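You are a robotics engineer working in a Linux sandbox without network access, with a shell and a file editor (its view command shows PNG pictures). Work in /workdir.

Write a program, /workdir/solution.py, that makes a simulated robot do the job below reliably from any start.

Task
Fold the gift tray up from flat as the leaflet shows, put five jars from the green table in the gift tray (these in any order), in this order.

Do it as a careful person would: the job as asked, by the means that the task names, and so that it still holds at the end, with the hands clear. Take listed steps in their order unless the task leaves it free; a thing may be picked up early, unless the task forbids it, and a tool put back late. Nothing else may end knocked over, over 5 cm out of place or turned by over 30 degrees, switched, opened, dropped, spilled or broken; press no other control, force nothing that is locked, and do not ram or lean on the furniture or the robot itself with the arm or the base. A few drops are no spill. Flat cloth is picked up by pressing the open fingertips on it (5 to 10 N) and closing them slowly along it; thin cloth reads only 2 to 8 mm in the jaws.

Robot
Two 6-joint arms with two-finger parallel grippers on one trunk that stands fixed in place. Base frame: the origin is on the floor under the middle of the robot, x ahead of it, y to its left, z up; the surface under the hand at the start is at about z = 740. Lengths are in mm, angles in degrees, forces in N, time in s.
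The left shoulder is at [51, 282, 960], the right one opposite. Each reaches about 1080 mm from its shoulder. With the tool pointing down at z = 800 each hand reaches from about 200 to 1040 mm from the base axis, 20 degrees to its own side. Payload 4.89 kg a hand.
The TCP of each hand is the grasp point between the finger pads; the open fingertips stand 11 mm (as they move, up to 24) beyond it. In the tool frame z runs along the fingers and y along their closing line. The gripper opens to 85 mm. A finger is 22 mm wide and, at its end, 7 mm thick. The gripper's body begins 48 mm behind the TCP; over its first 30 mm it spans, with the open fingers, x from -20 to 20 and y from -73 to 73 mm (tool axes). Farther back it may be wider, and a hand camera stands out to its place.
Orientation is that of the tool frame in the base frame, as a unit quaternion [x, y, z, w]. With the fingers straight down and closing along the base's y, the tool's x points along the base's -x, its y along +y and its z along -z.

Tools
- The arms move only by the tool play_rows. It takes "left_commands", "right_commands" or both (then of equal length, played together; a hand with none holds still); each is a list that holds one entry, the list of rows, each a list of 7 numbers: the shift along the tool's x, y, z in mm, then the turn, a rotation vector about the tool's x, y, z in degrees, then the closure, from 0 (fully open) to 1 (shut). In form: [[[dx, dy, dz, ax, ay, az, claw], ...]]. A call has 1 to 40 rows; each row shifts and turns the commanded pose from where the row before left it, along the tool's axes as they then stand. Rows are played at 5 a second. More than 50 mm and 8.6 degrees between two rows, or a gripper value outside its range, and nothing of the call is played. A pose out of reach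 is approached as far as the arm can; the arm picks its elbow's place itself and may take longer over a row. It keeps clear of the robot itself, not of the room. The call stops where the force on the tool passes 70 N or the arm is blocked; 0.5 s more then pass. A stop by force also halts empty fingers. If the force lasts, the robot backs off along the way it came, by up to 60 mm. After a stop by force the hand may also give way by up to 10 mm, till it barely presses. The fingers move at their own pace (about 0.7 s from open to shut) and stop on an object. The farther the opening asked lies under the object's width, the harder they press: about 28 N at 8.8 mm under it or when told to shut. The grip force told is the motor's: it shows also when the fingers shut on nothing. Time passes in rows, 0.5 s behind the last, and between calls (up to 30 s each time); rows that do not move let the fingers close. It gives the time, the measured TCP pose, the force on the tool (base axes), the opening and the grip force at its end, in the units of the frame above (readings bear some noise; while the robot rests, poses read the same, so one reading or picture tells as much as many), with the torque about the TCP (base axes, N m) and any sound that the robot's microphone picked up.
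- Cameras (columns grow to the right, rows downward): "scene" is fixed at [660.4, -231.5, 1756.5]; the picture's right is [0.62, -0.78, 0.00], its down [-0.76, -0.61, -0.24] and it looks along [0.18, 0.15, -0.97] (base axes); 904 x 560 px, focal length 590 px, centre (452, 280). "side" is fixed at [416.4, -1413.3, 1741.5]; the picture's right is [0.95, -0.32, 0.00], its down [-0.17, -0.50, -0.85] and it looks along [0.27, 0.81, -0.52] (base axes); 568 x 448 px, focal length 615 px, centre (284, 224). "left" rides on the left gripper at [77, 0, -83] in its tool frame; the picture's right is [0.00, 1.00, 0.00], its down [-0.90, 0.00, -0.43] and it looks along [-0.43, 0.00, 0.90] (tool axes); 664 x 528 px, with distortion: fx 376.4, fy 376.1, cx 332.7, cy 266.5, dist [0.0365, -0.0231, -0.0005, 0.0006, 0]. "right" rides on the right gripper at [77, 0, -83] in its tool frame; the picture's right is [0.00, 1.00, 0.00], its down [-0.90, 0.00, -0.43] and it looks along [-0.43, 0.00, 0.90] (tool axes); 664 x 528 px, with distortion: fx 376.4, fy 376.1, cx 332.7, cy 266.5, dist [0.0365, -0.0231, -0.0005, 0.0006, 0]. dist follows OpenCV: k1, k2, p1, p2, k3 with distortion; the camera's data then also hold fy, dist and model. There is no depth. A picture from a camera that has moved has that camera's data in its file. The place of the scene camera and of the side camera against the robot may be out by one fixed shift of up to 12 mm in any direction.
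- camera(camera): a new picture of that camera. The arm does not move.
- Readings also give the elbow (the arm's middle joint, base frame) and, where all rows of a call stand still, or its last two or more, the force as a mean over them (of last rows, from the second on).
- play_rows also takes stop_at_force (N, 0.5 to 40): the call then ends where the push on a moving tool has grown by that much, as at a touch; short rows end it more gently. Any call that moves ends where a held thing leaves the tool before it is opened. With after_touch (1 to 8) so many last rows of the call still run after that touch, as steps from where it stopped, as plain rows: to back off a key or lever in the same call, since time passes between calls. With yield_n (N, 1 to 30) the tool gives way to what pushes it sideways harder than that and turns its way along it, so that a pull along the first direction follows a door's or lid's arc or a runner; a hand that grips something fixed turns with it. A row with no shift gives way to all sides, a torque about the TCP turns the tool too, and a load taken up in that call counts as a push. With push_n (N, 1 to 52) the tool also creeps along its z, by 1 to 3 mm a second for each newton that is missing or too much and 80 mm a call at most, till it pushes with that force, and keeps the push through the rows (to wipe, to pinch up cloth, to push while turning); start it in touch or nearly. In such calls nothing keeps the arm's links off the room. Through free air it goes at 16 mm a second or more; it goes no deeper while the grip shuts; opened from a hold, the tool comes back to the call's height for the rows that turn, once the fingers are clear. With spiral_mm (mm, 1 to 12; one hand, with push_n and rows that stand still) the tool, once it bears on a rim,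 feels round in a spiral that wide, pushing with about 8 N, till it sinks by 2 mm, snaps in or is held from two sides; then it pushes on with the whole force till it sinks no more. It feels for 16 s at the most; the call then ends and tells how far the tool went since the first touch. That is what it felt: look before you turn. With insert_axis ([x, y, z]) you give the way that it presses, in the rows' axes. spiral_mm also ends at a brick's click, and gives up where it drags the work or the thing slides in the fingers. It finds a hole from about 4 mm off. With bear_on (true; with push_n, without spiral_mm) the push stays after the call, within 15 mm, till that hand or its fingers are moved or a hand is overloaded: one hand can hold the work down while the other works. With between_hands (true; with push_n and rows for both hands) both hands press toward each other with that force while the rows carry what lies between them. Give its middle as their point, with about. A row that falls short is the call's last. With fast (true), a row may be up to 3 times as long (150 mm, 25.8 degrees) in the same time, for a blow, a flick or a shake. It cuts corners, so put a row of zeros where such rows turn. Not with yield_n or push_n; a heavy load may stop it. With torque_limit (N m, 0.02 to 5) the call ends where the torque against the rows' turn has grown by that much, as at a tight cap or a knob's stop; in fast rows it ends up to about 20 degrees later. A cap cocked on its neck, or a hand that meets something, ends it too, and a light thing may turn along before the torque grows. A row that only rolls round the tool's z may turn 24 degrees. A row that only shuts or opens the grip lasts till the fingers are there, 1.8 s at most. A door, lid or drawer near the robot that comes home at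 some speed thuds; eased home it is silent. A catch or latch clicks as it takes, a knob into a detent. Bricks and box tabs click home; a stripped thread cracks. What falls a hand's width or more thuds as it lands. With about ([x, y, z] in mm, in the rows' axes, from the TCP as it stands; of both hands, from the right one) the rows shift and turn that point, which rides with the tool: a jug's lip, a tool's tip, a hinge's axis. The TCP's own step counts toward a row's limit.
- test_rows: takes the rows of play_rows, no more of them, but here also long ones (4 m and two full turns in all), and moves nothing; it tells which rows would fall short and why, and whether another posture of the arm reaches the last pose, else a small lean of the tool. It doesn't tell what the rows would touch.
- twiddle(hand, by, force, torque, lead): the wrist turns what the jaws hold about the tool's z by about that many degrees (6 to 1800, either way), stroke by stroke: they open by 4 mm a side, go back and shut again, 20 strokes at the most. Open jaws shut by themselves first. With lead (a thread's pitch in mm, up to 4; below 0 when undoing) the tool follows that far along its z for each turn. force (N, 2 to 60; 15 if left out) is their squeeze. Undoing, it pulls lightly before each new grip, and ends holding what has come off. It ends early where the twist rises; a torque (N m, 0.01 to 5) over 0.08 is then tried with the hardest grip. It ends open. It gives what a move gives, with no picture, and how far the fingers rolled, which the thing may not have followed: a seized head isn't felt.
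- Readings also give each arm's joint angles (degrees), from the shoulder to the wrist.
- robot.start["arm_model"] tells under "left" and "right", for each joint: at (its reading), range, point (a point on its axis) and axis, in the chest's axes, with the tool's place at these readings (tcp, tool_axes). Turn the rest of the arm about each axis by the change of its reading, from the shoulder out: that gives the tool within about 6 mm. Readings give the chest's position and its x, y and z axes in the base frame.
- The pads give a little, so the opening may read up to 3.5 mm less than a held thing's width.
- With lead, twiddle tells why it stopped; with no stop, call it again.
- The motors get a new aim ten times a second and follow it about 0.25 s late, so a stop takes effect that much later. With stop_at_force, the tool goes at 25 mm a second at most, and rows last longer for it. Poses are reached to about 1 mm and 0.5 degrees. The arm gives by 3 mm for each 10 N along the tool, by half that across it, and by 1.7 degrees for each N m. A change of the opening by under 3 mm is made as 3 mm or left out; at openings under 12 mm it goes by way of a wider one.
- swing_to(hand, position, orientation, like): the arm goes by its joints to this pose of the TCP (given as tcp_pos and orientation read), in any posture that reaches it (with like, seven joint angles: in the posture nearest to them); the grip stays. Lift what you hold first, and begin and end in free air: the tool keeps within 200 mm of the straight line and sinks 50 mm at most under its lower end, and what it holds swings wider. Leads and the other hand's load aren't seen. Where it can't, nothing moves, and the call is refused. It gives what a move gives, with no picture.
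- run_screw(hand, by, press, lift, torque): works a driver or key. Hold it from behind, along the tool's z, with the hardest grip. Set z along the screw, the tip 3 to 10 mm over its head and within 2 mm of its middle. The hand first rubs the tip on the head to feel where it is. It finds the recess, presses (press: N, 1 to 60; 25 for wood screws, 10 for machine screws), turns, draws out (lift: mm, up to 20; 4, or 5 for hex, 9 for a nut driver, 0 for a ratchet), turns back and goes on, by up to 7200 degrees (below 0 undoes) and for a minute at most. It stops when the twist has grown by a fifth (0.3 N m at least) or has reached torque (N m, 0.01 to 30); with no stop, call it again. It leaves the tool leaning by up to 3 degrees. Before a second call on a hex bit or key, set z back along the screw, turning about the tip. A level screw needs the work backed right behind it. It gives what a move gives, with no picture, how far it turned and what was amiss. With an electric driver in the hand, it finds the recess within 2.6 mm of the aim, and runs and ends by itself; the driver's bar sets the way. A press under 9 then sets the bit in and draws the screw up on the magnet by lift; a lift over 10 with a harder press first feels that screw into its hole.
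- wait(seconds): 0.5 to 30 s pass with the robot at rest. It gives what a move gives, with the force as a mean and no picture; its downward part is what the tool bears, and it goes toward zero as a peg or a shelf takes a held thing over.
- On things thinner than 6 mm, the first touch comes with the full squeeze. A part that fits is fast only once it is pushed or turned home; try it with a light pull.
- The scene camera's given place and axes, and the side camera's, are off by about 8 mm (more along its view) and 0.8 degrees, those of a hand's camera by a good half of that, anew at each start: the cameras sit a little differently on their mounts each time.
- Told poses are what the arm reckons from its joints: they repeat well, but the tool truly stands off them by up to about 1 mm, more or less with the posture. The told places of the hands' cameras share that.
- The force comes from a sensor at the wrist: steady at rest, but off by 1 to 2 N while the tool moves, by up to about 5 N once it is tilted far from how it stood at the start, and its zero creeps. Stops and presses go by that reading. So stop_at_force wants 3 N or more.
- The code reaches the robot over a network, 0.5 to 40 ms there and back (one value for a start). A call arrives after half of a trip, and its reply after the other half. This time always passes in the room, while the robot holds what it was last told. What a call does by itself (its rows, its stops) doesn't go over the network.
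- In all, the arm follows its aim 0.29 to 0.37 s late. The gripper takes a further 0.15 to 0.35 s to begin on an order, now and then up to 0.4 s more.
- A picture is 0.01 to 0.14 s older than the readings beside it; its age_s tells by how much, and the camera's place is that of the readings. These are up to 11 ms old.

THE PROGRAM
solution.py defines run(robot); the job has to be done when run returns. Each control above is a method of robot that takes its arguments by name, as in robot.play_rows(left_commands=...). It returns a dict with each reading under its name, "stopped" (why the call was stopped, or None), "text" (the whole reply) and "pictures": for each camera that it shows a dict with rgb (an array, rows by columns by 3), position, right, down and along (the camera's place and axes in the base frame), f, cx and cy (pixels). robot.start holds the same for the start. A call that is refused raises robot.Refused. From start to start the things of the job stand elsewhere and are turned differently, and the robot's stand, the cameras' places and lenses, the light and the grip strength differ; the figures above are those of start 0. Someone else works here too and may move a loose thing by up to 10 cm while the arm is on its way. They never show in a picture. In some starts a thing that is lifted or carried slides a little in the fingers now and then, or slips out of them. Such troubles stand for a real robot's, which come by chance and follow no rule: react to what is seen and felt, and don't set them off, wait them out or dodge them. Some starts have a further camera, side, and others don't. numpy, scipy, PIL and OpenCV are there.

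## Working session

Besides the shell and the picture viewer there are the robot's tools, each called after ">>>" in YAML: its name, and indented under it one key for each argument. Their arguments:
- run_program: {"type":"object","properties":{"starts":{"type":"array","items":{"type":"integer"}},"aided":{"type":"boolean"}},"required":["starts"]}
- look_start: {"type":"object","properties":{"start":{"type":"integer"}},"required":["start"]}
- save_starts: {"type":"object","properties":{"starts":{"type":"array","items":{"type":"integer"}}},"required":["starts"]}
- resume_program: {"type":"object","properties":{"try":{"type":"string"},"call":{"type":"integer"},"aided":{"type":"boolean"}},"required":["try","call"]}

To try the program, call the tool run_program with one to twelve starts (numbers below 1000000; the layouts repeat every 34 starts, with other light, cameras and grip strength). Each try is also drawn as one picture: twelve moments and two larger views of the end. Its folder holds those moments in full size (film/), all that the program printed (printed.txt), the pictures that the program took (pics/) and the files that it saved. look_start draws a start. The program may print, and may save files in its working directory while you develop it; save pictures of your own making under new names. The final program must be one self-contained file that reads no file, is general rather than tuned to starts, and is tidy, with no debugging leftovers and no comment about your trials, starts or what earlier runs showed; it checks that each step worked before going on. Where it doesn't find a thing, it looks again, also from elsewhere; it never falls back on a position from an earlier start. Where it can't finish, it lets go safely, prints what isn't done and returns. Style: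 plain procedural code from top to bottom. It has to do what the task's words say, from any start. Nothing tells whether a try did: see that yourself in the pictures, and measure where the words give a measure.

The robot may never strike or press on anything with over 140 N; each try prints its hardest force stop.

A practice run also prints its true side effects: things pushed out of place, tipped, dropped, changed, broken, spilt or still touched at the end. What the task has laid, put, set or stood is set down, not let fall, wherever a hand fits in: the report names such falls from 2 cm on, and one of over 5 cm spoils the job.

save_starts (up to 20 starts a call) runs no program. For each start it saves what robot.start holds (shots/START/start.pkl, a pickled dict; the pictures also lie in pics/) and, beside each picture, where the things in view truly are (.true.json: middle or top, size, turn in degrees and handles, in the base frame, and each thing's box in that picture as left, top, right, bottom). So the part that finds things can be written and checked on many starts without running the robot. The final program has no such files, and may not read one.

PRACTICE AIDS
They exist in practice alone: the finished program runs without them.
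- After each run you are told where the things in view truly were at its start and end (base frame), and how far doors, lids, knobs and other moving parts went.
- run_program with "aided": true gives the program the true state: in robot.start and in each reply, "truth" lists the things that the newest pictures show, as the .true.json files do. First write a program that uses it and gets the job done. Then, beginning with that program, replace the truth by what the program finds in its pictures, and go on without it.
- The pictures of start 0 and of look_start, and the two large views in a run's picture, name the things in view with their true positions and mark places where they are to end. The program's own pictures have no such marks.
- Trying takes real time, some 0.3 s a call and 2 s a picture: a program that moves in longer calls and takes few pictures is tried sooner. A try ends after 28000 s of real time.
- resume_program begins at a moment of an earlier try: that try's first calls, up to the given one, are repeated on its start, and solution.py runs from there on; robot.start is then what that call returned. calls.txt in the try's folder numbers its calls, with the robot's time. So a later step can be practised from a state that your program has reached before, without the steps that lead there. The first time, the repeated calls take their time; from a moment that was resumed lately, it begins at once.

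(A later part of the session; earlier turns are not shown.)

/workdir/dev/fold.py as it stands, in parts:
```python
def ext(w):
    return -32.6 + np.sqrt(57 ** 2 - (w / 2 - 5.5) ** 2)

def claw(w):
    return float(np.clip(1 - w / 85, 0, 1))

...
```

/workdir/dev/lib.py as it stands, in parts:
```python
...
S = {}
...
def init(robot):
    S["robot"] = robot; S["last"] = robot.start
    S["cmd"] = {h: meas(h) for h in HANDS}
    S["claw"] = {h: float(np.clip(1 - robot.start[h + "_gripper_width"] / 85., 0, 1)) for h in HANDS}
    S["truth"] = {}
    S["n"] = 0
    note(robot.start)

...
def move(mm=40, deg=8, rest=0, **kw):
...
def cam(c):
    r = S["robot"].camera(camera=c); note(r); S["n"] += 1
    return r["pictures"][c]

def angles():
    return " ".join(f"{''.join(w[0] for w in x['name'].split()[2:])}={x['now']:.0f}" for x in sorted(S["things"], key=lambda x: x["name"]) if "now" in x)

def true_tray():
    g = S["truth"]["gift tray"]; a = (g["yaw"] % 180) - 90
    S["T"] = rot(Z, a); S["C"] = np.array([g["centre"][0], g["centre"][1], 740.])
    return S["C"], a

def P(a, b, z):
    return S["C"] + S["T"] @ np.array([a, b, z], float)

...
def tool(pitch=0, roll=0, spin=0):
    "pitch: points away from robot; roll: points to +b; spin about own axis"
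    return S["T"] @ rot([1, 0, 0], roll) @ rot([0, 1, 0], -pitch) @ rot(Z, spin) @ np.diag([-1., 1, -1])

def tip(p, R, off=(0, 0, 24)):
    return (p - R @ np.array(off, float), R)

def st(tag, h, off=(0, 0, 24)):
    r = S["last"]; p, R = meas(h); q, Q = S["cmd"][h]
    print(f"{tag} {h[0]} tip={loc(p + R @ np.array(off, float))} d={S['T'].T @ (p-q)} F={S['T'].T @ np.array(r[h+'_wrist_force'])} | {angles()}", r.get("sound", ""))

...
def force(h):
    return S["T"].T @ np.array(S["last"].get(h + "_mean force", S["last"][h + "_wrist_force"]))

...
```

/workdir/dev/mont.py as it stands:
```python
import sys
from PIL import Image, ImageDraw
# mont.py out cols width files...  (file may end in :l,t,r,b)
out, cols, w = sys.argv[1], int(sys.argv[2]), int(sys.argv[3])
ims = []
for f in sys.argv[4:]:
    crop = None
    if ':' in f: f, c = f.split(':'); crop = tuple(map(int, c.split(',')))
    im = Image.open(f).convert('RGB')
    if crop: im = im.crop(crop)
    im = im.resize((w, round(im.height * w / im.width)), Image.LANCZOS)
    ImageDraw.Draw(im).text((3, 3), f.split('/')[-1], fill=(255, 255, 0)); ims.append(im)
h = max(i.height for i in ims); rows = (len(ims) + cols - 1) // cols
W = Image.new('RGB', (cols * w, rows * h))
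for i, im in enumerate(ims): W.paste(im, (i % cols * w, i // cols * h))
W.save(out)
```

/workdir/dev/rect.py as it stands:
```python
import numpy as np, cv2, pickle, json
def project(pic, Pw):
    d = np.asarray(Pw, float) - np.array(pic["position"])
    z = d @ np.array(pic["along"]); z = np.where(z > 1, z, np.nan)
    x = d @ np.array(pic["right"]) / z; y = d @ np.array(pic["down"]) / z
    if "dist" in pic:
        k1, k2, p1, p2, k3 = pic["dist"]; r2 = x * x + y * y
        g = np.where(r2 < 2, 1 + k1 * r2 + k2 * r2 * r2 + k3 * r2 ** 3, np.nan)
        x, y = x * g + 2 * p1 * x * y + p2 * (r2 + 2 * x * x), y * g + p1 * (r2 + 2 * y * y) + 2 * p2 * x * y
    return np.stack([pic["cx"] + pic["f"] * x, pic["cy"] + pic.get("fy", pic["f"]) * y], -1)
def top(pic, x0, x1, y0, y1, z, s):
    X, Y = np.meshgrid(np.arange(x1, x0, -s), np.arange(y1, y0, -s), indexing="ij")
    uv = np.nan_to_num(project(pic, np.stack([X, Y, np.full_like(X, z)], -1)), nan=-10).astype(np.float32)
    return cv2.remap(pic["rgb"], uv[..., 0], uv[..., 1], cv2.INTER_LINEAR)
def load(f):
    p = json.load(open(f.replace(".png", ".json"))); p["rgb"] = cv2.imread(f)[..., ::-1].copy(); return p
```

View /workdir/v/a.png

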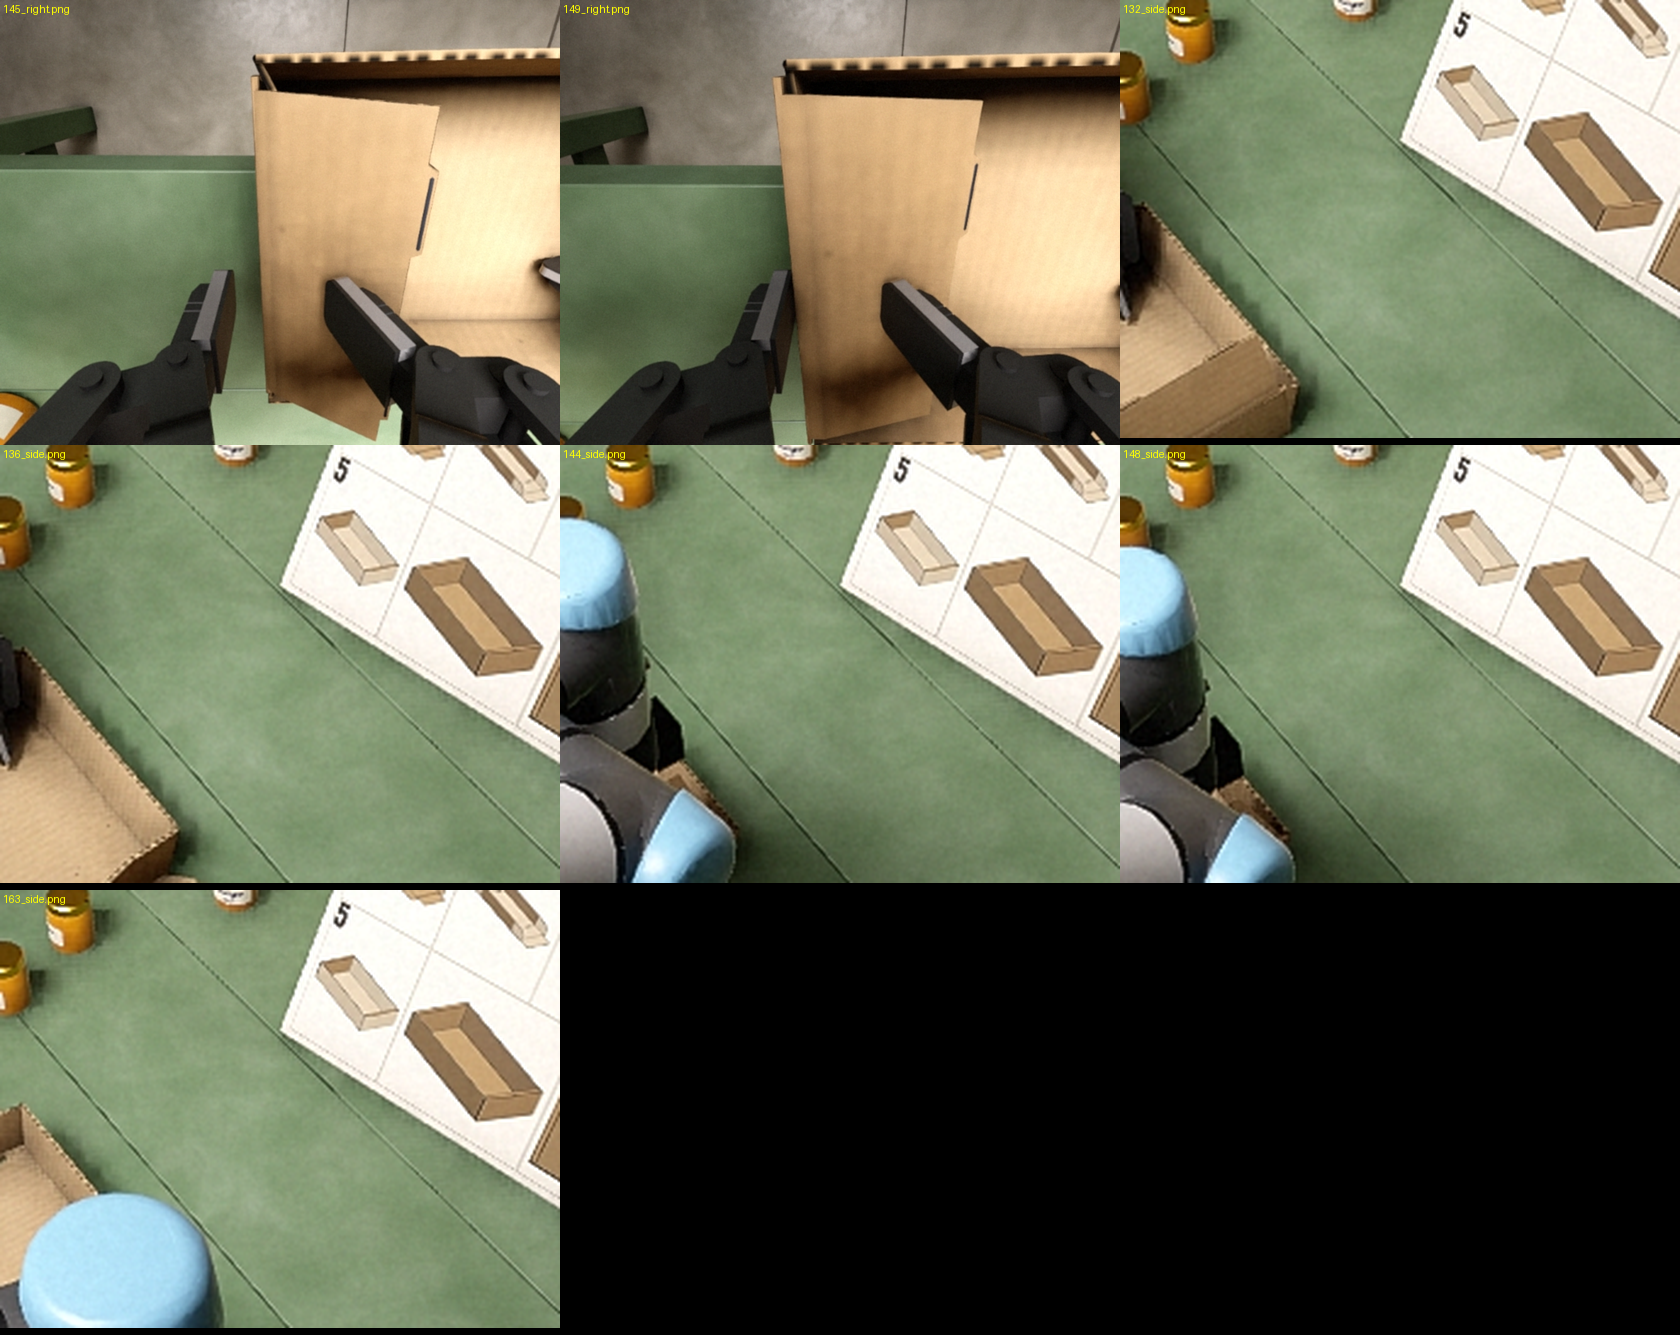

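```bash
cd /workdir; sed -n '103,135p' runs/016_start14/calls.txt | cut -c1-150; python3 dev/mont.py v/a.png 2 800 runs/016_start14/pics/145_right.png:420,60,660,360 runs/016_start14/pics/149_right.png:420,60,660,360
```

```text
103 255.9 s camera
104 259.2 s play_rows
105 262.5 s play_rows
106 262.6 s camera
107 264.6 s play_rows
108 266.7 s play_rows
109 272.6 s play_rows
110 275.2 s play_rows
111 277.7 s play_rows
112 280.0 s play_rows
113 280.0 s camera
114 280.1 s camera
115 282.1 s play_rows
116 284.2 s play_rows
117 284.2 s camera
118 284.3 s camera
119 286.4 s play_rows
120 288.2 s play_rows
121 290.0 s play_rows
122 292.3 s play_rows
123 294.0 s play_rows
124 297.1 s play_rows
125 299.4 s play_rows
126 300.9 s play_rows
127 302.3 s play_rows
128 305.5 s play_rows
129 305.6 s camera
130 305.6 s camera
```

View /workdir/v/a.png

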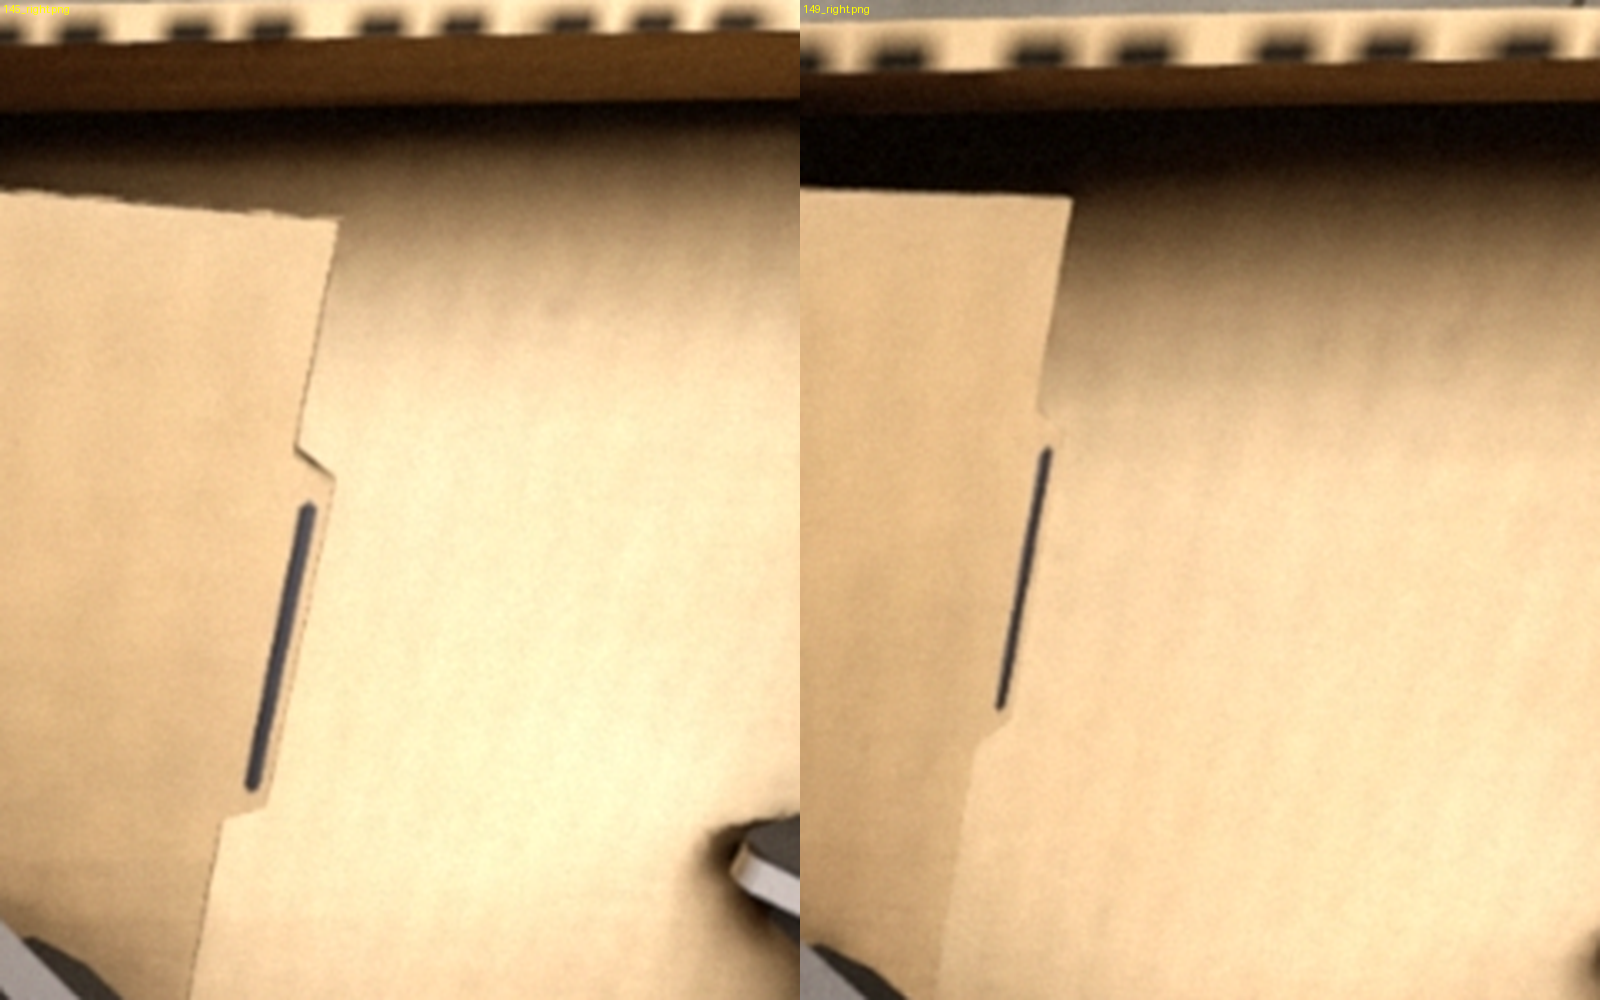

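```bash
cd /workdir; cat > dev/e6.py <<'E'

def run(robot):
    init(robot); print(true_tray()); s = -1; h = "right"
    R = tool(0, 0, 0)
    def at(d, z, w):
        return (*tip(P(0, s * (d + w / 2), z), R, (0, 0, ext(w))), claw(w))
    p, Q = S["cmd"]["left"]; S["claw"]["left"] = claw(50)
    move(left=[(p - 12 * Z, Q)], mm=4, rest=2); st("hold", "left")
    st("now", h); print(S["last"]["right_gripper_width"])
    for way in ([(88, 20, 34)], [(88, 12, 34)], [(92, 8, 30)], [(96, 7, 26)], [(100, 7, 21)], [(104, 7, 17)], [(108, 7, 13)], [(114.5, 7, 0)], [(114.5, 7, 0)]):
        r = move(**{h: [at(*w) for w in way]}, mm=5, rest=6); print(way[-1], force(h), r[h + "_gripper_width"], r[h + "_finger_force"], angles(), [k for k in r if "sound" in k or "hear" in k])
    print(r["text"][:300]); cam(h)
    move(**{h: [at(100, 7, 30)]}, rest=5)
    move(**{h: [at(100, 130, 30)]}, mm=15); print("rolled", angles()); cam(h)
E
cat dev/lib.py dev/fold.py dev/e6.py > solution.py
```

```text
(no output)
```

>>> resume_program:
  try: "016_start14"
  call: 120
  aided: true

```text
start 14: the program ran to its end; ended at 316 s after 14 calls; force stops 0; side effects: gift tray is still touched; picture: runs/017_start14/film.png
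truly, at the start (base frame, mm): gift tray middle [810.0, -1.0, 741.0], turned 97.0 degrees; jar middle [890.0, 307.0, 769.0], turned -118.0 degrees; gift tray inside top [806.0, -1.0, 743.0], turned 97.0 degrees; jar middle [948.0, -398.0, 769.0], turned -76.0 degrees; jar middle [816.0, -327.0, 769.0], turned -86.0 degrees; jar middle [1055.0, 264.0, 769.0], turned -55.0 degrees; jar middle [797.0, 270.0, 769.0], turned -99.0 degrees; gift tray right back ear middle [691.0, 136.0, 741.0], turned to 0.0 degrees (shut 90.0, open 0.0); gift tray right inner wall middle [786.0, 202.0, 741.0], turned to 0.0 degrees (shut 90.0, open 0.0); gift tray right wall top middle [790.0, 173.0, 741.0], turned to 0.0 degrees (shut 90.0, open 0.0); gift tray right outer wall middle [793.0, 143.0, 741.0], turned to 0.0 degrees (shut 90.0, open 0.0); gift tray back wall middle [708.0, -13.0, 741.0], turned to 0.0 degrees (shut 90.0, open 0.0); gift tray right front ear middle [894.0, 160.0, 741.0], turned to 0.0 degrees (shut 90.0, open 0.0)
truly, at the end (base frame, mm): gift tray middle [644.0, -1.0, 741.0], turned -90.0 degrees; jar middle [890.0, 307.0, 769.0], turned -118.0 degrees; gift tray inside top [648.0, -1.0, 743.0], turned -90.0 degrees; jar middle [948.0, -398.0, 769.0], turned -76.0 degrees; jar middle [816.0, -327.0, 769.0], turned -86.0 degrees; jar middle [1055.0, 264.0, 769.0], turned -55.0 degrees; jar middle [797.0, 270.0, 769.0], turned -99.0 degrees; gift tray left back ear middle [687.0, 118.0, 768.0], turned to 84.2 degrees (shut 90.0, open 0.0); gift tray left front ear middle [600.0, 117.0, 768.0], turned to 84.2 degrees (shut 90.0, open 0.0); gift tray left outer wall middle [643.0, 144.0, 742.0], turned to 0.2 degrees (shut 90.0, open 0.0); gift tray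 back wall middle [722.0, -1.0, 768.0], turned to 87.7 degrees (shut 90.0, open 0.0); gift tray right wall top middle [645.0, -116.0, 795.0], turned to 81.5 degrees (shut 90.0, open 0.0); gift tray front wall middle [567.0, -2.0, 768.0], turned to 87.7 degrees (shut 90.0, open 0.0); gift tray left wall top middle [643.0, 174.0, 742.0], turned to 0.0 degrees (shut 90.0, open 0.0); gift tray right inner wall middle [645.0, -112.0, 769.0], turned to 97.6 degrees (shut 90.0, open 0.0); gift tray right outer wall middle [645.0, -120.0, 768.0], turned to 89.5 degrees (shut 90.0, open 0.0)
truly, parts that move: gift tray right back ear turns from 90 (shut) to 0 (open) degrees: 0 at the start, 0 to 102.6 on the way, 89.6 at the end; gift tray right inner wall turns from 90 (shut) to 0 (open) degrees: 0 at the start, 0 to 99.1 on the way, 97.6 at the end; gift tray right wall top turns from 90 (shut) to 0 (open) degrees: 0 at the start, 0 to 99 on the way, 81.5 at the end; gift tray right outer wall turns from 90 (shut) to 0 (open) degrees: 0 at the start, 0 to 94.7 on the way, 89.5 at the end; gift tray back wall turns from 90 (shut) to 0 (open) degrees: 0 at the start, 0 to 87.7 on the way, 87.7 at the end; gift tray right front ear turns from 90 (shut) to 0 (open) degrees: 0 at the start, 0 to 148.3 on the way, 89.6 at the end; gift tray left inner wall turns from 90 (shut) to 0 (open) degrees: -0 at the start, -0 to -0 on the way, -0 at the end; gift tray left wall top turns from 90 (shut) to 0 (open) degrees: 0.1 at the start, 0 to 0.1 on the way, 0 at the end
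(array([645.,  -1., 740.]), 1.0)
hold l tip=[ 0.3 53.1  3.9] d=[ 0.7 -0.5 10.8] F=[-5.2 -2.3 27.1] | bw=86 lbe=84 lfe=84 low=0 rbe=90 rfe=90 riw=47 row=90 rwt=98 
now r tip=[  -3.6 -104.5   22.6] d=[-0.1  0.2  0.3] F=[1.2 1.4 1.3] | bw=86 lbe=84 lfe=84 low=0 rbe=90 rfe=90 riw=47 row=90 rwt=98 
30.8
(88, 20, 34) [-1.   1.3  2.4] 34.0 0.7 bw=86 lbe=84 lfe=84 low=0 rbe=90 rfe=90 riw=48 row=89 rwt=98 []
(88, 12, 34) [-0.2  1.2  2.4] 34.0 0.7 bw=86 lbe=84 lfe=84 low=0 rbe=90 rfe=90 riw=53 row=89 rwt=98 []
(92, 8, 30) [0.9 1.6 2.2] 30.0 0.9 bw=86 lbe=84 lfe=84 low=0 rbe=90 rfe=90 riw=59 row=89 rwt=98 []
(96, 7, 26) [-1.2  5.7  2.7] 26.8 3.3 bw=86 lbe=84 lfe=84 low=0 rbe=90 rfe=90 riw=62 row=89 rwt=98 []
(100, 7, 21) [-0.6  6.3  2.8] 22.8 7.3 bw=86 lbe=84 lfe=84 low=0 rbe=90 rfe=90 riw=78 row=89 rwt=86 []
(104, 7, 17) [-1.7  6.4  3.9] 18.4 6.3 bw=86 lbe=84 lfe=84 low=0 rbe=90 rfe=90 riw=92 row=89 rwt=78 []
  STOP: stopped in row 7 (right hand): the held thing left the tool; the comma
(108, 7, 13) [-0.4  3.2  2.2] 13.1 0.0 bw=87 lbe=84 lfe=84 low=0 rbe=90 rfe=90 riw=99 row=90 rwt=80 ['heard']
(114.5, 7, 0) [ 0.6 -0.4 -0. ] 9.1 34.8 bw=88 lbe=84 lfe=84 low=0 rbe=90 rfe=90 riw=99 row=90 rwt=81 []
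(114.5, 7, 0) [ 1.5 -0.1 -0.1] 9.1 34.2 bw=88 lbe=84 lfe=84 low=0 rbe=90 rfe=90 riw=99 row=90 rwt=81 []
time_s: 310.8
left_tcp_pos: [644.9, 62.5, 766.9]
left_orientation: [-0.689, 0.69, -0.155, -0.156]
left_wrist_force: [-0.6, -2.7, 1.2]
left_mean force: [-0.75, -2.91, 1.29]
left_wrist_torque: [0.23, -0.01, -0.07]
left_gripper_width: 49.2
left_finger_force: 1.1
left_joint angles: [11.3, 40.8, 0.0, 100
rolled bw=88 fw=88 lbe=84 lfe=84 low=0 lwt=0 riw=98 row=90 rwt=82
```

```bash
cd /workdir
grep -n "^150\|^160\|^170\|^ear" runs/015_start14/printed.txt | cut -c1-160; python3 dev/mont.py v/a.png 7 250 $(for i in $(seq 0 33); do echo shots/$i/pics/000_right.png; done)
```

```text
6:150 [-7.6  0.7  4. ] bw=140 fw=0 lbe=-11 low=0 rbe=-11 rfe=0 riw=-0 row=0 rwt=0
7:160 [-12.7  -2.8   8.4] bw=143 fw=0 lbe=-18 low=0 rbe=-18 rfe=0 riw=-0 row=0 rwt=0
8:170 [-12.9  -4.   15.8] bw=148 fw=0 lbe=-33 low=0 rbe=-33 rfe=0 riw=-0 row=0 rwt=0
20:150 [-7.8 -0.6  2.9] bw=79 fw=139 lbe=-15 lfe=-10 liw=-0 low=0 lwt=0 rfe=-10 row=0
21:160 [-12.9  -1.6   8.8] bw=79 fw=143 lbe=-15 lfe=-17 liw=-0 low=0 lwt=0 rfe=-17 row=0
22:170 [-13.6  -2.4  15.3] bw=79 fw=148 lbe=-15 lfe=-30 liw=-0 low=0 lwt=0 rfe=-30 row=0
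27:150 [ 0.1 -1.2 -0.2] bw=79 fw=78 lbe=-15 lfe=-11 low=0 lwt=0 rfe=145 row=0 rwt=0
28:160 [ 0.3 -0.8  0.2] bw=79 fw=75 lbe=-15 lfe=-11 low=0 lwt=0 rfe=155 row=0 rwt=0
29:ear bw=79 fw=75 lbe=-15 lfe=-11 liw=-0 low=0 lwt=0 rfe=86 row=0
30:150 [-0.6 -0.4 -0.2] bw=79 fw=75 lbe=-15 low=0 lwt=0 rbe=142 rfe=86 row=0 rwt=0
31:160 [-1.  -0.6 -0.5] bw=75 fw=75 lbe=-15 low=0 lwt=0 rbe=150 rfe=86 row=0 rwt=0
32:ear bw=75 fw=75 lbe=-15 lfe=-11 low=0 lwt=0 rbe=82 rfe=86 row=0
36:150 [ 0.8  1.5 -0.6] bw=75 fw=80 lfe=146 low=0 lwt=0 rbe=82 rfe=86 row=0 rwt=0
37:160 [ 0.9  1.1 -1.1] bw=75 fw=75 lfe=154 low=0 lwt=0 rbe=82 rfe=86 row=0 rwt=0
38:ear bw=75 fw=75 lfe=84 low=0 rbe=82 rfe=86 riw=-0 row=0 rwt=0
39:150 [-1.1  0.4  0.2] bw=80 fw=75 lbe=146 lfe=84 low=0 lwt=0 rbe=82 rfe=86 row=0
40:160 [-0.9 -0.  -0.7] bw=76 fw=75 lbe=154 lfe=84 low=0 lwt=0 rbe=82 rfe=86 row=0
41:ear bw=76 fw=75 lbe=84 low=0 rbe=82 rfe=86 riw=-0 row=0 rwt=0
```

View /workdir/v/a.png

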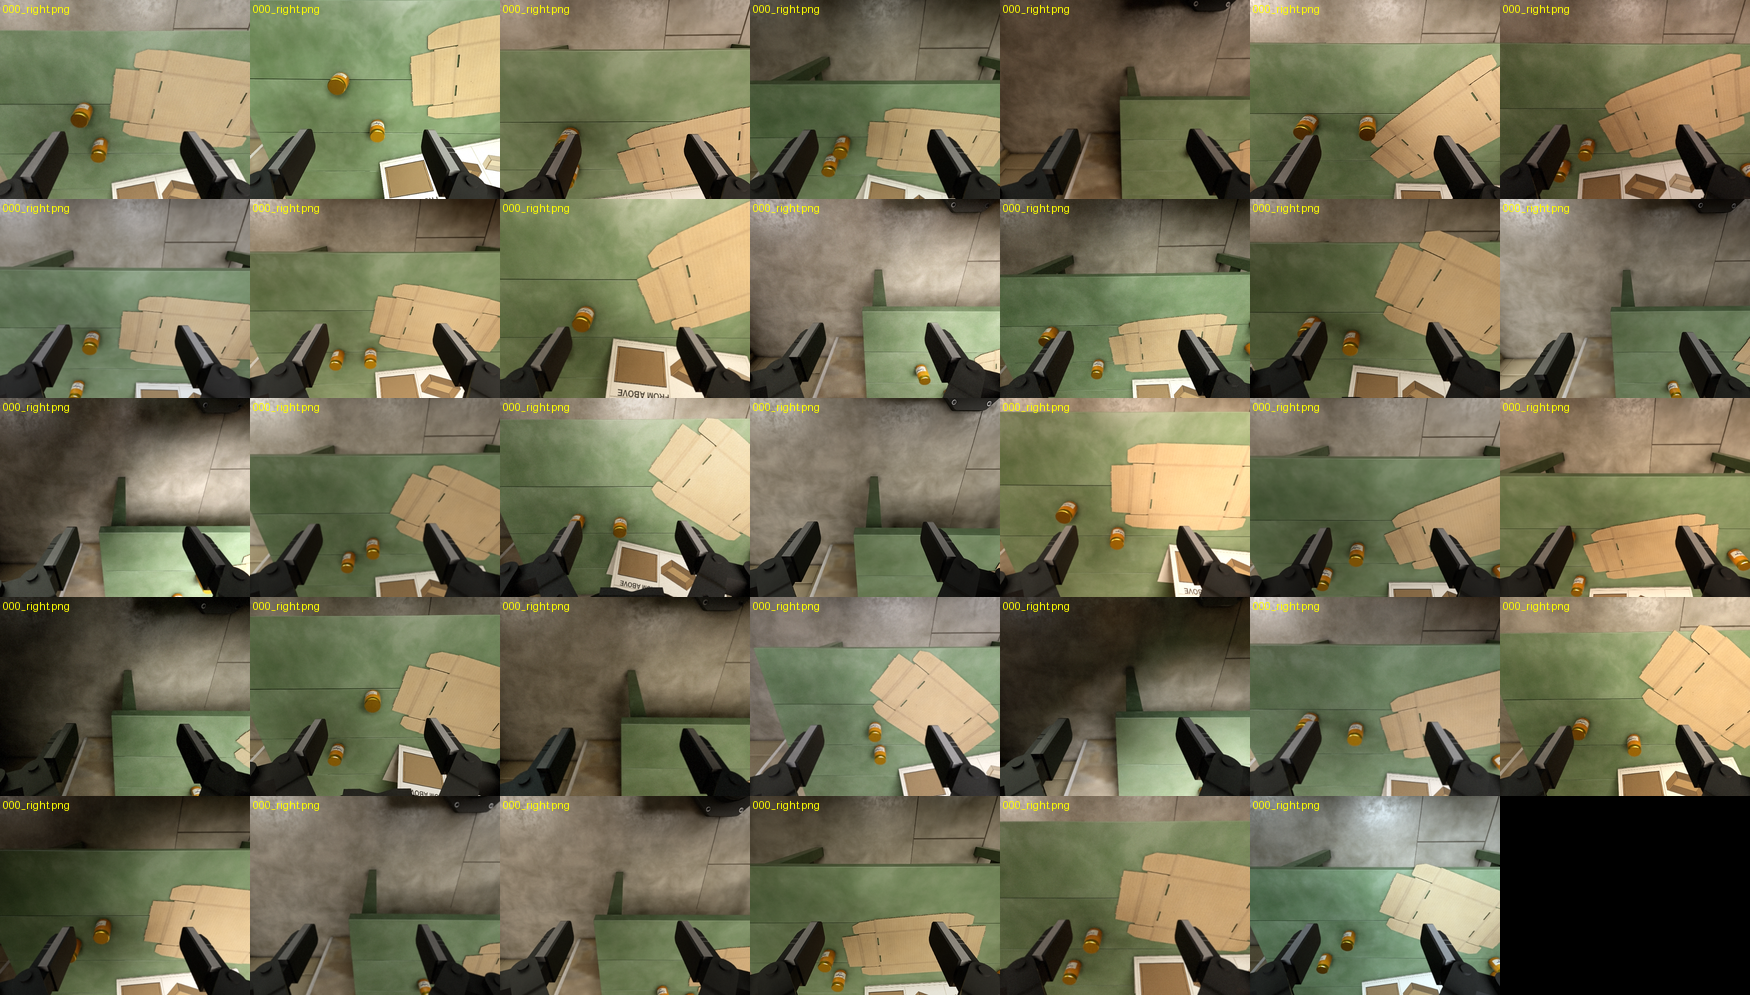

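```bash
cd /workdir; cat > dev/stats.py <<'E'
import sys; sys.path.insert(0,'dev')
from rect import *
np.set_printoptions(precision=2, suppress=True, linewidth=200)
def truth(i):
    T={}; jars={}
    for c in ("scene","side","left","right"):
        d=json.load(open(f"shots/{i}/pics/000_{c}.true.json")); d=d if isinstance(d,list) else d["things"]
        for t in d:
            if t["name"]=="jar": jars[tuple(t["centre"])]=1
            else: T[t["name"]]=t
    return T["gift tray"], np.array(list(jars))
def sample(pic,P):
    uv=project(pic,P); h,w=pic["rgb"].shape[:2]
    ok=np.isfinite(uv).all(1)&(uv[:,0]>0)&(uv[:,0]<w-1)&(uv[:,1]>0)&(uv[:,1]<h-1)
    uv=uv[ok].astype(int); c=pic["rgb"][uv[:,1],uv[:,0]].astype(float)
    return c[c.max(1)>50]
if __name__=="__main__":
  rng=np.random.default_rng(0)
  for i in range(34):
    st=pickle.load(open(f"shots/{i}/start.pkl","rb")); g,jars=truth(i)
    a=np.radians(g["yaw"]%180-90); T=np.array([[np.cos(a),-np.sin(a)],[np.sin(a),np.cos(a)]])
    card=np.c_[rng.uniform([-60,-200],[60,200],(2000,2))@T.T+g["centre"][:2],np.full(2000,743)]
    tab=np.c_[rng.uniform([640,-580],[1000,580],(3000,2)),np.full(3000,740)]
    l=(tab[:,:2]-g["centre"][:2])@T; tab=tab[(abs(l[:,0])>150)|(abs(l[:,1])>250)]
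    fl=np.c_[rng.uniform([420,-400],[530,400],(2000,2)),np.full(2000,740)]
    for c in ("scene","right"):
        pic=st["pictures"][c]; out=[]
        for P in (tab,card,fl):
            s=sample(pic,P); out.append(np.median(s,0) if len(s)>50 else np.full(3,np.nan))
        t=out[0]; f=lambda x: np.array([np.log(x[0]/x[1]),np.log(x[2]/x[1])])
        if i%2==0 or c=="right": print(i,c[:2],t.astype(int),f(t),"card",np.nan_to_num(out[1]).astype(int),f(out[1])-f(t),"floor",np.nan_to_num(out[2]).astype(int),f(out[2])-f(t))
E
python3 dev/stats.py 2>/dev/null; python3 - <<'E'
import pickle
for i in range(0,34,3):
    s=pickle.load(open(f'/workdir/shots/{i}/start.pkl','rb')); print(i,s['left_tcp_pos'],s['left_orientation'],s['right_tcp_pos'],s['right_orientation'],s['chest position'],s['chest axes'][0], s['pictures']['right']['f'])
E
```

```text
0 sc [116 130  94] [-0.11 -0.32] card [227 194 149] [0.27 0.06] floor [164 152 142] [0.19 0.26]
0 ri [103 120  86] [-0.15 -0.33] card [204 178 136] [0.29 0.06] floor [0 0 0] [nan nan]
1 ri [131 154 106] [-0.16 -0.37] card [233 207 150] [0.28 0.05] floor [0 0 0] [nan nan]
2 sc [112 120  79] [-0.07 -0.42] card [226 181 129] [0.29 0.08] floor [151 128 105] [0.23 0.22]
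2 ri [105 113  76] [-0.07 -0.4 ] card [203 165 119] [0.28 0.07] floor [149 133 114] [0.19 0.24]
3 ri [ 92 105  71] [-0.13 -0.39] card [190 164 119] [0.28 0.07] floor [113 107  88] [0.19 0.2 ]
4 sc [ 86 100  63] [-0.15 -0.46] card [165 140  94] [0.32 0.06] floor [110 103  84] [0.22 0.26]
4 ri [107 112  71] [-0.05 -0.46] card [196 152 101] [0.3  0.05] floor [132 112  89] [0.21 0.23]
5 ri [ 95 105  68] [-0.1  -0.43] card [214 176 127] [0.3  0.11] floor [169 151 130] [0.21 0.28]
6 sc [79 84 53] [-0.06 -0.46] card [160 130  87] [0.27 0.06] floor [115 102  83] [0.18 0.25]
6 ri [79 82 51] [-0.04 -0.47] card [188 144  98] [0.3  0.09] floor [143 120 100] [0.21 0.29]
7 ri [102 121  91] [-0.17 -0.28] card [189 166 134] [0.3  0.07] floor [139 133 126] [0.21 0.23]
8 sc [112 117  76] [-0.04 -0.43] card [225 179 126] [0.27 0.08] floor [81 62 43] [0.31 0.07]
8 ri [111 122  80] [-0.09 -0.42] card [213 177 128] [0.28 0.1 ] floor [111  97  77] [0.23 0.19]
9 ri [109 120  77] [-0.1  -0.44] card [231 194 136] [0.27 0.09] floor [0 0 0] [nan nan]
10 sc [161 180 133] [-0.11 -0.3 ] card [255 235 184] [0.19 0.06] floor [196 181 162] [0.19 0.19]
10 ri [149 163 124] [-0.09 -0.27] card [243 221 181] [0.18 0.07] floor [201 187 165] [0.16 0.15]
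11 ri [103 120  82] [-0.15 -0.38] card [208 180 135] [0.3  0.09] floor [120 114  96] [0.2  0.21]
12 sc [ 98 105  64] [-0.07 -0.5 ] card [208 166 111] [0.29 0.09] floor [111  95  72] [0.22 0.22]
12 ri [80 87 54] [-0.08 -0.48] card [187 152 105] [0.29 0.11] floor [100  87  69] [0.22 0.25]
13 ri [105 121  88] [-0.14 -0.32] card [182 154 115] [0.31 0.03] floor [117 109  93] [0.21 0.16]
14 sc [108 136 104] [-0.23 -0.27] card [227 209 168] [0.31 0.05] floor [104 105  98] [0.22 0.2 ]
14 ri [180 201 157] [-0.11 -0.25] card [0 0 0] [nan nan] floor [215 202 183] [0.17 0.15]
15 ri [81 93 61] [-0.14 -0.42] card [177 147 104] [0.32 0.08] floor [128 118 103] [0.22 0.29]
16 sc [ 96 107  72] [-0.11 -0.4 ] card [218 192 144] [0.24 0.11] floor [156 144 123] [0.19 0.24]
16 ri [101 113  77] [-0.11 -0.38] card [239 216 170] [0.21 0.14] floor [165 153 133] [0.19 0.24]
17 ri [111 129  92] [-0.15 -0.34] card [0 0 0] [nan nan] floor [138 128 109] [0.23 0.18]
18 sc [104 113  74] [-0.08 -0.42] card [213 180 130] [0.25 0.1 ] floor [139 124 105] [0.2  0.26]
18 ri [114 118  73] [-0.03 -0.48] card [254 216 154] [0.2  0.14] floor [0 0 0] [nan nan]
19 ri [81 92 61] [-0.13 -0.41] card [182 151 110] [0.31 0.09] floor [142 132 117] [0.2  0.29]
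20 sc [105 116  74] [-0.1  -0.45] card [199 159 106] [0.32 0.04] floor [126 112  91] [0.22 0.24]
20 ri [113 117  74] [-0.03 -0.46] card [206 157 102] [0.31 0.03] floor [167 142 113] [0.2  0.23]
21 ri [119 140  98] [-0.16 -0.35] card [0 0 0] [nan nan] floor [152 144 123] [0.22 0.2 ]
22 sc [ 91 110  73] [-0.19 -0.41] card [194 167 119] [0.34 0.07] floor [98 92 73] [0.25 0.18]
22 ri [ 92 105  71] [-0.13 -0.39] card [190 162 116] [0.29 0.06] floor [0 0 0] [nan nan]
23 ri [103 116  75] [-0.12 -0.44] card [0 0 0] [nan nan] floor [131 118  93] [0.22 0.2 ]
24 sc [113 137 107] [-0.2  -0.25] card [227 205 167] [0.3  0.05] floor [141 138 132] [0.22 0.21]
24 ri [109 126  96] [-0.14 -0.27] card [224 195 157] [0.28 0.06] floor [154 146 139] [0.2  0.22]
25 ri [168 188 150] [-0.11 -0.23] card [0 0 0] [nan nan] floor [137 129 111] [0.17 0.07]
26 sc [ 88 110  84] [-0.22 -0.27] card [184 168 135] [0.31 0.05] floor [61 56 47] [0.31 0.09]
26 ri [ 96 112  83] [-0.15 -0.3 ] card [195 167 131] [0.31 0.06] floor [100  91  81] [0.25 0.18]
27 ri [106 113  71] [-0.06 -0.46] card [245 200 138] [0.27 0.09] floor [208 188 161] [0.17 0.31]
28 sc [ 98 117  83] [-0.18 -0.34] card [207 185 141] [0.29 0.07] floor [0 0 0] [nan nan]
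28 ri [76 85 55] [-0.11 -0.44] card [224 193 145] [0.26 0.16] floor [67 59 43] [0.24 0.12]
29 ri [ 91 106  75] [-0.15 -0.35] card [171 145 106] [0.32 0.03] floor [113 105  88] [0.23 0.17]
30 sc [114 130  92] [-0.13 -0.35] card [217 182 133] [0.31 0.03] floor [171 160 140] [0.2  0.21]
30 ri [113 128  88] [-0.12 -0.37] card [208 173 123] [0.31 0.03] floor [122 111  91] [0.22 0.18]
31 ri [ 92 103  68] [-0.11 -0.42] card [177 148 105] [0.29 0.07] floor [100  92  73] [0.2  0.18]
32 sc [92 99 66] [-0.07 -0.41] card [184 151 103] [0.27 0.02] floor [126 112  90] [0.19 0.19]
32 ri [87 95 60] [-0.09 -0.46] card [198 161 112] [0.29 0.1 ] floor [142 127 108] [0.2 0.3]
33 ri [ 94 120  93] [-0.24 -0.25] card [222 214 179] [0.28 0.08] floor [157 163 155] [0.21 0.21]
0 [539.7, 255.1, 974.8] [0.0, 1.0, 0.001, 0.0] [691.4, -277.9, 1013.5] [0.0, 1.0, 0.0, 0.001] [0.1, 0.0, 959.8] [1.0, -0.0004, 0.0] 376.4
3 [649.6, 352.3, 1043.3] [-0.001, 1.0, 0.0, 0.0] [512.3, -227.0, 1027.0] [0.0, 1.0, -0.001, 0.0] [-0.1, -0.1, 959.9] [1.0, -0.0004, 0.0] 376.4
6 [659.9, 320.6, 1051.8] [0.001, 1.0, 0.0, 0.0] [612.0, -177.0, 1034.1] [0.0, 1.0, 0.0, 0.0] [-0.1, -0.1, 960.1] [1.0, -0.0004, 0.0] 376.4
9 [609.5, 238.0, 1039.5] [0.003, 1.0, 0.0, 0.001] [713.0, -257.9, 995.2] [0.0, 1.0, 0.0, 0.0] [-0.1, 0.0, 960.1] [1.0, -0.0004, 0.0] 376.4
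12 [696.8, 364.5, 1007.3] [0.0, 1.0, 0.0, 0.0] [616.7, -226.6, 994.5] [0.001, 1.0, 0.0, 0.0] [-0.1, -0.0, 960.0] [1.0, -0.0004, 0.0] 376.4
15 [603.4, 323.1, 1078.4] [0.0, 1.0, -0.001, 0.001] [580.4, -258.5, 1046.9] [0.001, 1.0, 0.0, -0.001] [0.1, 0.1, 959.9] [1.0, -0.0004, 0.0] 376.4
18 [593.8, 205.2, 995.2] [0.0, 1.0, 0.0, 0.0] [686.9, -273.4, 1036.9] [0.001, 1.0, 0.0, 0.0] [-0.1, -0.2, 960.0] [1.0, -0.0004, 0.0] 376.4
21 [567.9, 328.3, 1077.0] [0.001, 1.0, 0.0, 0.001] [396.2, -600.8, 1040.0] [0.001, 1.0, 0.0, 0.0] [0.1, -0.1, 959.9] [1.0, -0.0004, 0.0] 376.4
24 [513.9, 223.8, 1079.6] [0.001, 1.0, 0.0, 0.0] [593.9, -306.9, 1078.2] [0.0, 1.0, 0.0, 0.0] [-0.1, 0.0, 960.2] [1.0, -0.0004, 0.0] 376.4
27 [391.9, 627.6, 1017.7] [0.0, 1.0, 0.0, 0.0] [637.8, -286.3, 1038.7] [0.001, 1.0, 0.0, 0.0] [0.2, -0.0, 959.9] [1.0, -0.0004, 0.0] 376.4
30 [525.0, 195.2, 1044.9] [0.001, 1.0, 0.0, -0.001] [372.8, -648.5, 1040.9] [0.001, 1.0, 0.0, 0.0] [0.0, 0.0, 960.0] [1.0, -0.0004, 0.0] 376.4
33 [554.2, 332.6, 1041.7] [0.001, 1.0, 0.0, 0.0] [535.2, -165.4, 1064.3] [0.0, 1.0, 0.0, 0.0] [0.1, -0.2, 960.0] [1.0, -0.0004, 0.0] 376.4
```

```bash
cd /workdir; cat > dev/lay.py <<'E'
import sys; sys.path.insert(0,'dev')
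from stats import *
ims=[]
for i in range(34):
    st=pickle.load(open(f"shots/{i}/start.pkl","rb")); g,jars=truth(i)
    pic=st["pictures"]["scene"]; s=4
    im=top(pic,480,1280,-660,660,740,s).copy()
    L=np.log(im.astype(float)+8); green=((L[...,0]+L[...,2]-2*L[...,1])<-0.28)&(L[...,0]-L[...,1]<0.05)
    prof=green.mean(1); rows=np.where(prof>0.3)[0]; edge=1280-s*rows.max()
    px=lambda x,y:(int((660-y)/s),int((1280-x)/s))
    cv2.circle(im,px(edge+48,0),int(280/s),(255,0,0),1)
    for j in jars: cv2.circle(im,px(*j[:2]),int(22/s),(0,255,255),1)
    d=np.linalg.norm(jars[:,None,:2]-jars[None,:,:2],axis=2)+np.eye(len(jars))*1e4
    r=np.hypot(jars[:,0]-edge-48,jars[:,1]); rad=np.hypot(jars[:,0]-60,abs(jars[:,1])-420)
    print(i,len(jars),"edge",edge,"n<280",(r<280).sum(),"mind %.0f"%d.min(),"maxrad %.0f"%rad.max(), "left",(jars[:,1]>0).sum(), "C",g["centre"][:2],g["yaw"]%180-90)
    cv2.putText(im,str(i),(3,14),0,.5,(255,255,0)); ims.append(im)
ims+= [np.zeros_like(ims[0])]*2
cv2.imwrite("v/a.png",np.vstack([np.hstack(ims[k:k+6]) for k in range(0,36,6)])[...,::-1])
E
python3 dev/lay.py 2>/dev/null
```

```text
0 5 edge 616 n<280 1 mind 89 maxrad 951 left 3 C [799.0, -82.0] -8.0
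1 5 edge 580 n<280 1 mind 111 maxrad 891 left 3 C [717.0, -38.0] 9.0
2 5 edge 580 n<280 0 mind 99 maxrad 857 left 3 C [858.0, -1.0] 16.0
3 5 edge 564 n<280 1 mind 88 maxrad 950 left 3 C [779.0, -20.0] -6.0
4 5 edge 560 n<280 0 mind 112 maxrad 912 left 3 C [824.0, 91.0] 14.0
5 5 edge 588 n<280 1 mind 122 maxrad 914 left 3 C [797.0, -15.0] 43.0
6 5 edge 544 n<280 0 mind 84 maxrad 940 left 3 C [764.0, -17.0] 23.0
7 5 edge 620 n<280 1 mind 168 maxrad 1003 left 3 C [826.0, 88.0] -6.0
8 5 edge 580 n<280 0 mind 104 maxrad 975 left 3 C [807.0, 14.0] -12.0
9 5 edge 572 n<280 0 mind 91 maxrad 961 left 3 C [716.0, 9.0] 24.0
10 5 edge 576 n<280 0 mind 130 maxrad 926 left 3 C [813.0, -14.0] 20.0
11 5 edge 588 n<280 1 mind 95 maxrad 875 left 3 C [841.0, -33.0] 7.0
12 5 edge 568 n<280 0 mind 118 maxrad 990 left 3 C [719.0, 8.0] -23.0
13 5 edge 568 n<280 0 mind 94 maxrad 1006 left 3 C [776.0, 53.0] -15.0
14 5 edge 604 n<280 0 mind 100 maxrad 1007 left 3 C [810.0, -1.0] 7.0
15 5 edge 560 n<280 0 mind 110 maxrad 970 left 3 C [771.0, 29.0] -24.0
16 5 edge 572 n<280 0 mind 103 maxrad 958 left 3 C [759.0, 63.0] -33.0
17 5 edge 608 n<280 0 mind 123 maxrad 939 left 3 C [849.0, 2.0] -3.0
18 5 edge 564 n<280 1 mind 77 maxrad 857 left 3 C [765.0, -85.0] -2.0
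19 5 edge 576 n<280 0 mind 102 maxrad 909 left 3 C [769.0, 42.0] 24.0
20 5 edge 564 n<280 0 mind 125 maxrad 965 left 3 C [839.0, -105.0] 12.0
21 5 edge 572 n<280 0 mind 84 maxrad 951 left 3 C [729.0, 5.0] -33.0
22 5 edge 568 n<280 0 mind 93 maxrad 907 left 3 C [810.0, 24.0] -16.0
23 5 edge 568 n<280 0 mind 88 maxrad 864 left 3 C [858.0, 13.0] 27.0
24 5 edge 576 n<280 0 mind 110 maxrad 955 left 3 C [773.0, -100.0] -37.0
25 5 edge 556 n<280 0 mind 98 maxrad 905 left 3 C [795.0, 73.0] 16.0
26 5 edge 620 n<280 0 mind 107 maxrad 953 left 3 C [827.0, 32.0] 16.0
27 5 edge 564 n<280 0 mind 111 maxrad 918 left 3 C [751.0, -19.0] -35.0
28 5 edge 568 n<280 0 mind 119 maxrad 944 left 3 C [792.0, 39.0] -7.0
29 5 edge 560 n<280 0 mind 100 maxrad 910 left 3 C [772.0, -65.0] 3.0
30 5 edge 568 n<280 1 mind 107 maxrad 910 left 3 C [800.0, -160.0] 5.0
31 5 edge 576 n<280 0 mind 95 maxrad 934 left 3 C [847.0, 4.0] 6.0
32 5 edge 584 n<280 0 mind 92 maxrad 936 left 3 C [779.0, 40.0] -10.0
33 5 edge 572 n<280 0 mind 86 maxrad 956 left 3 C [721.0, 91.0] -21.0
```

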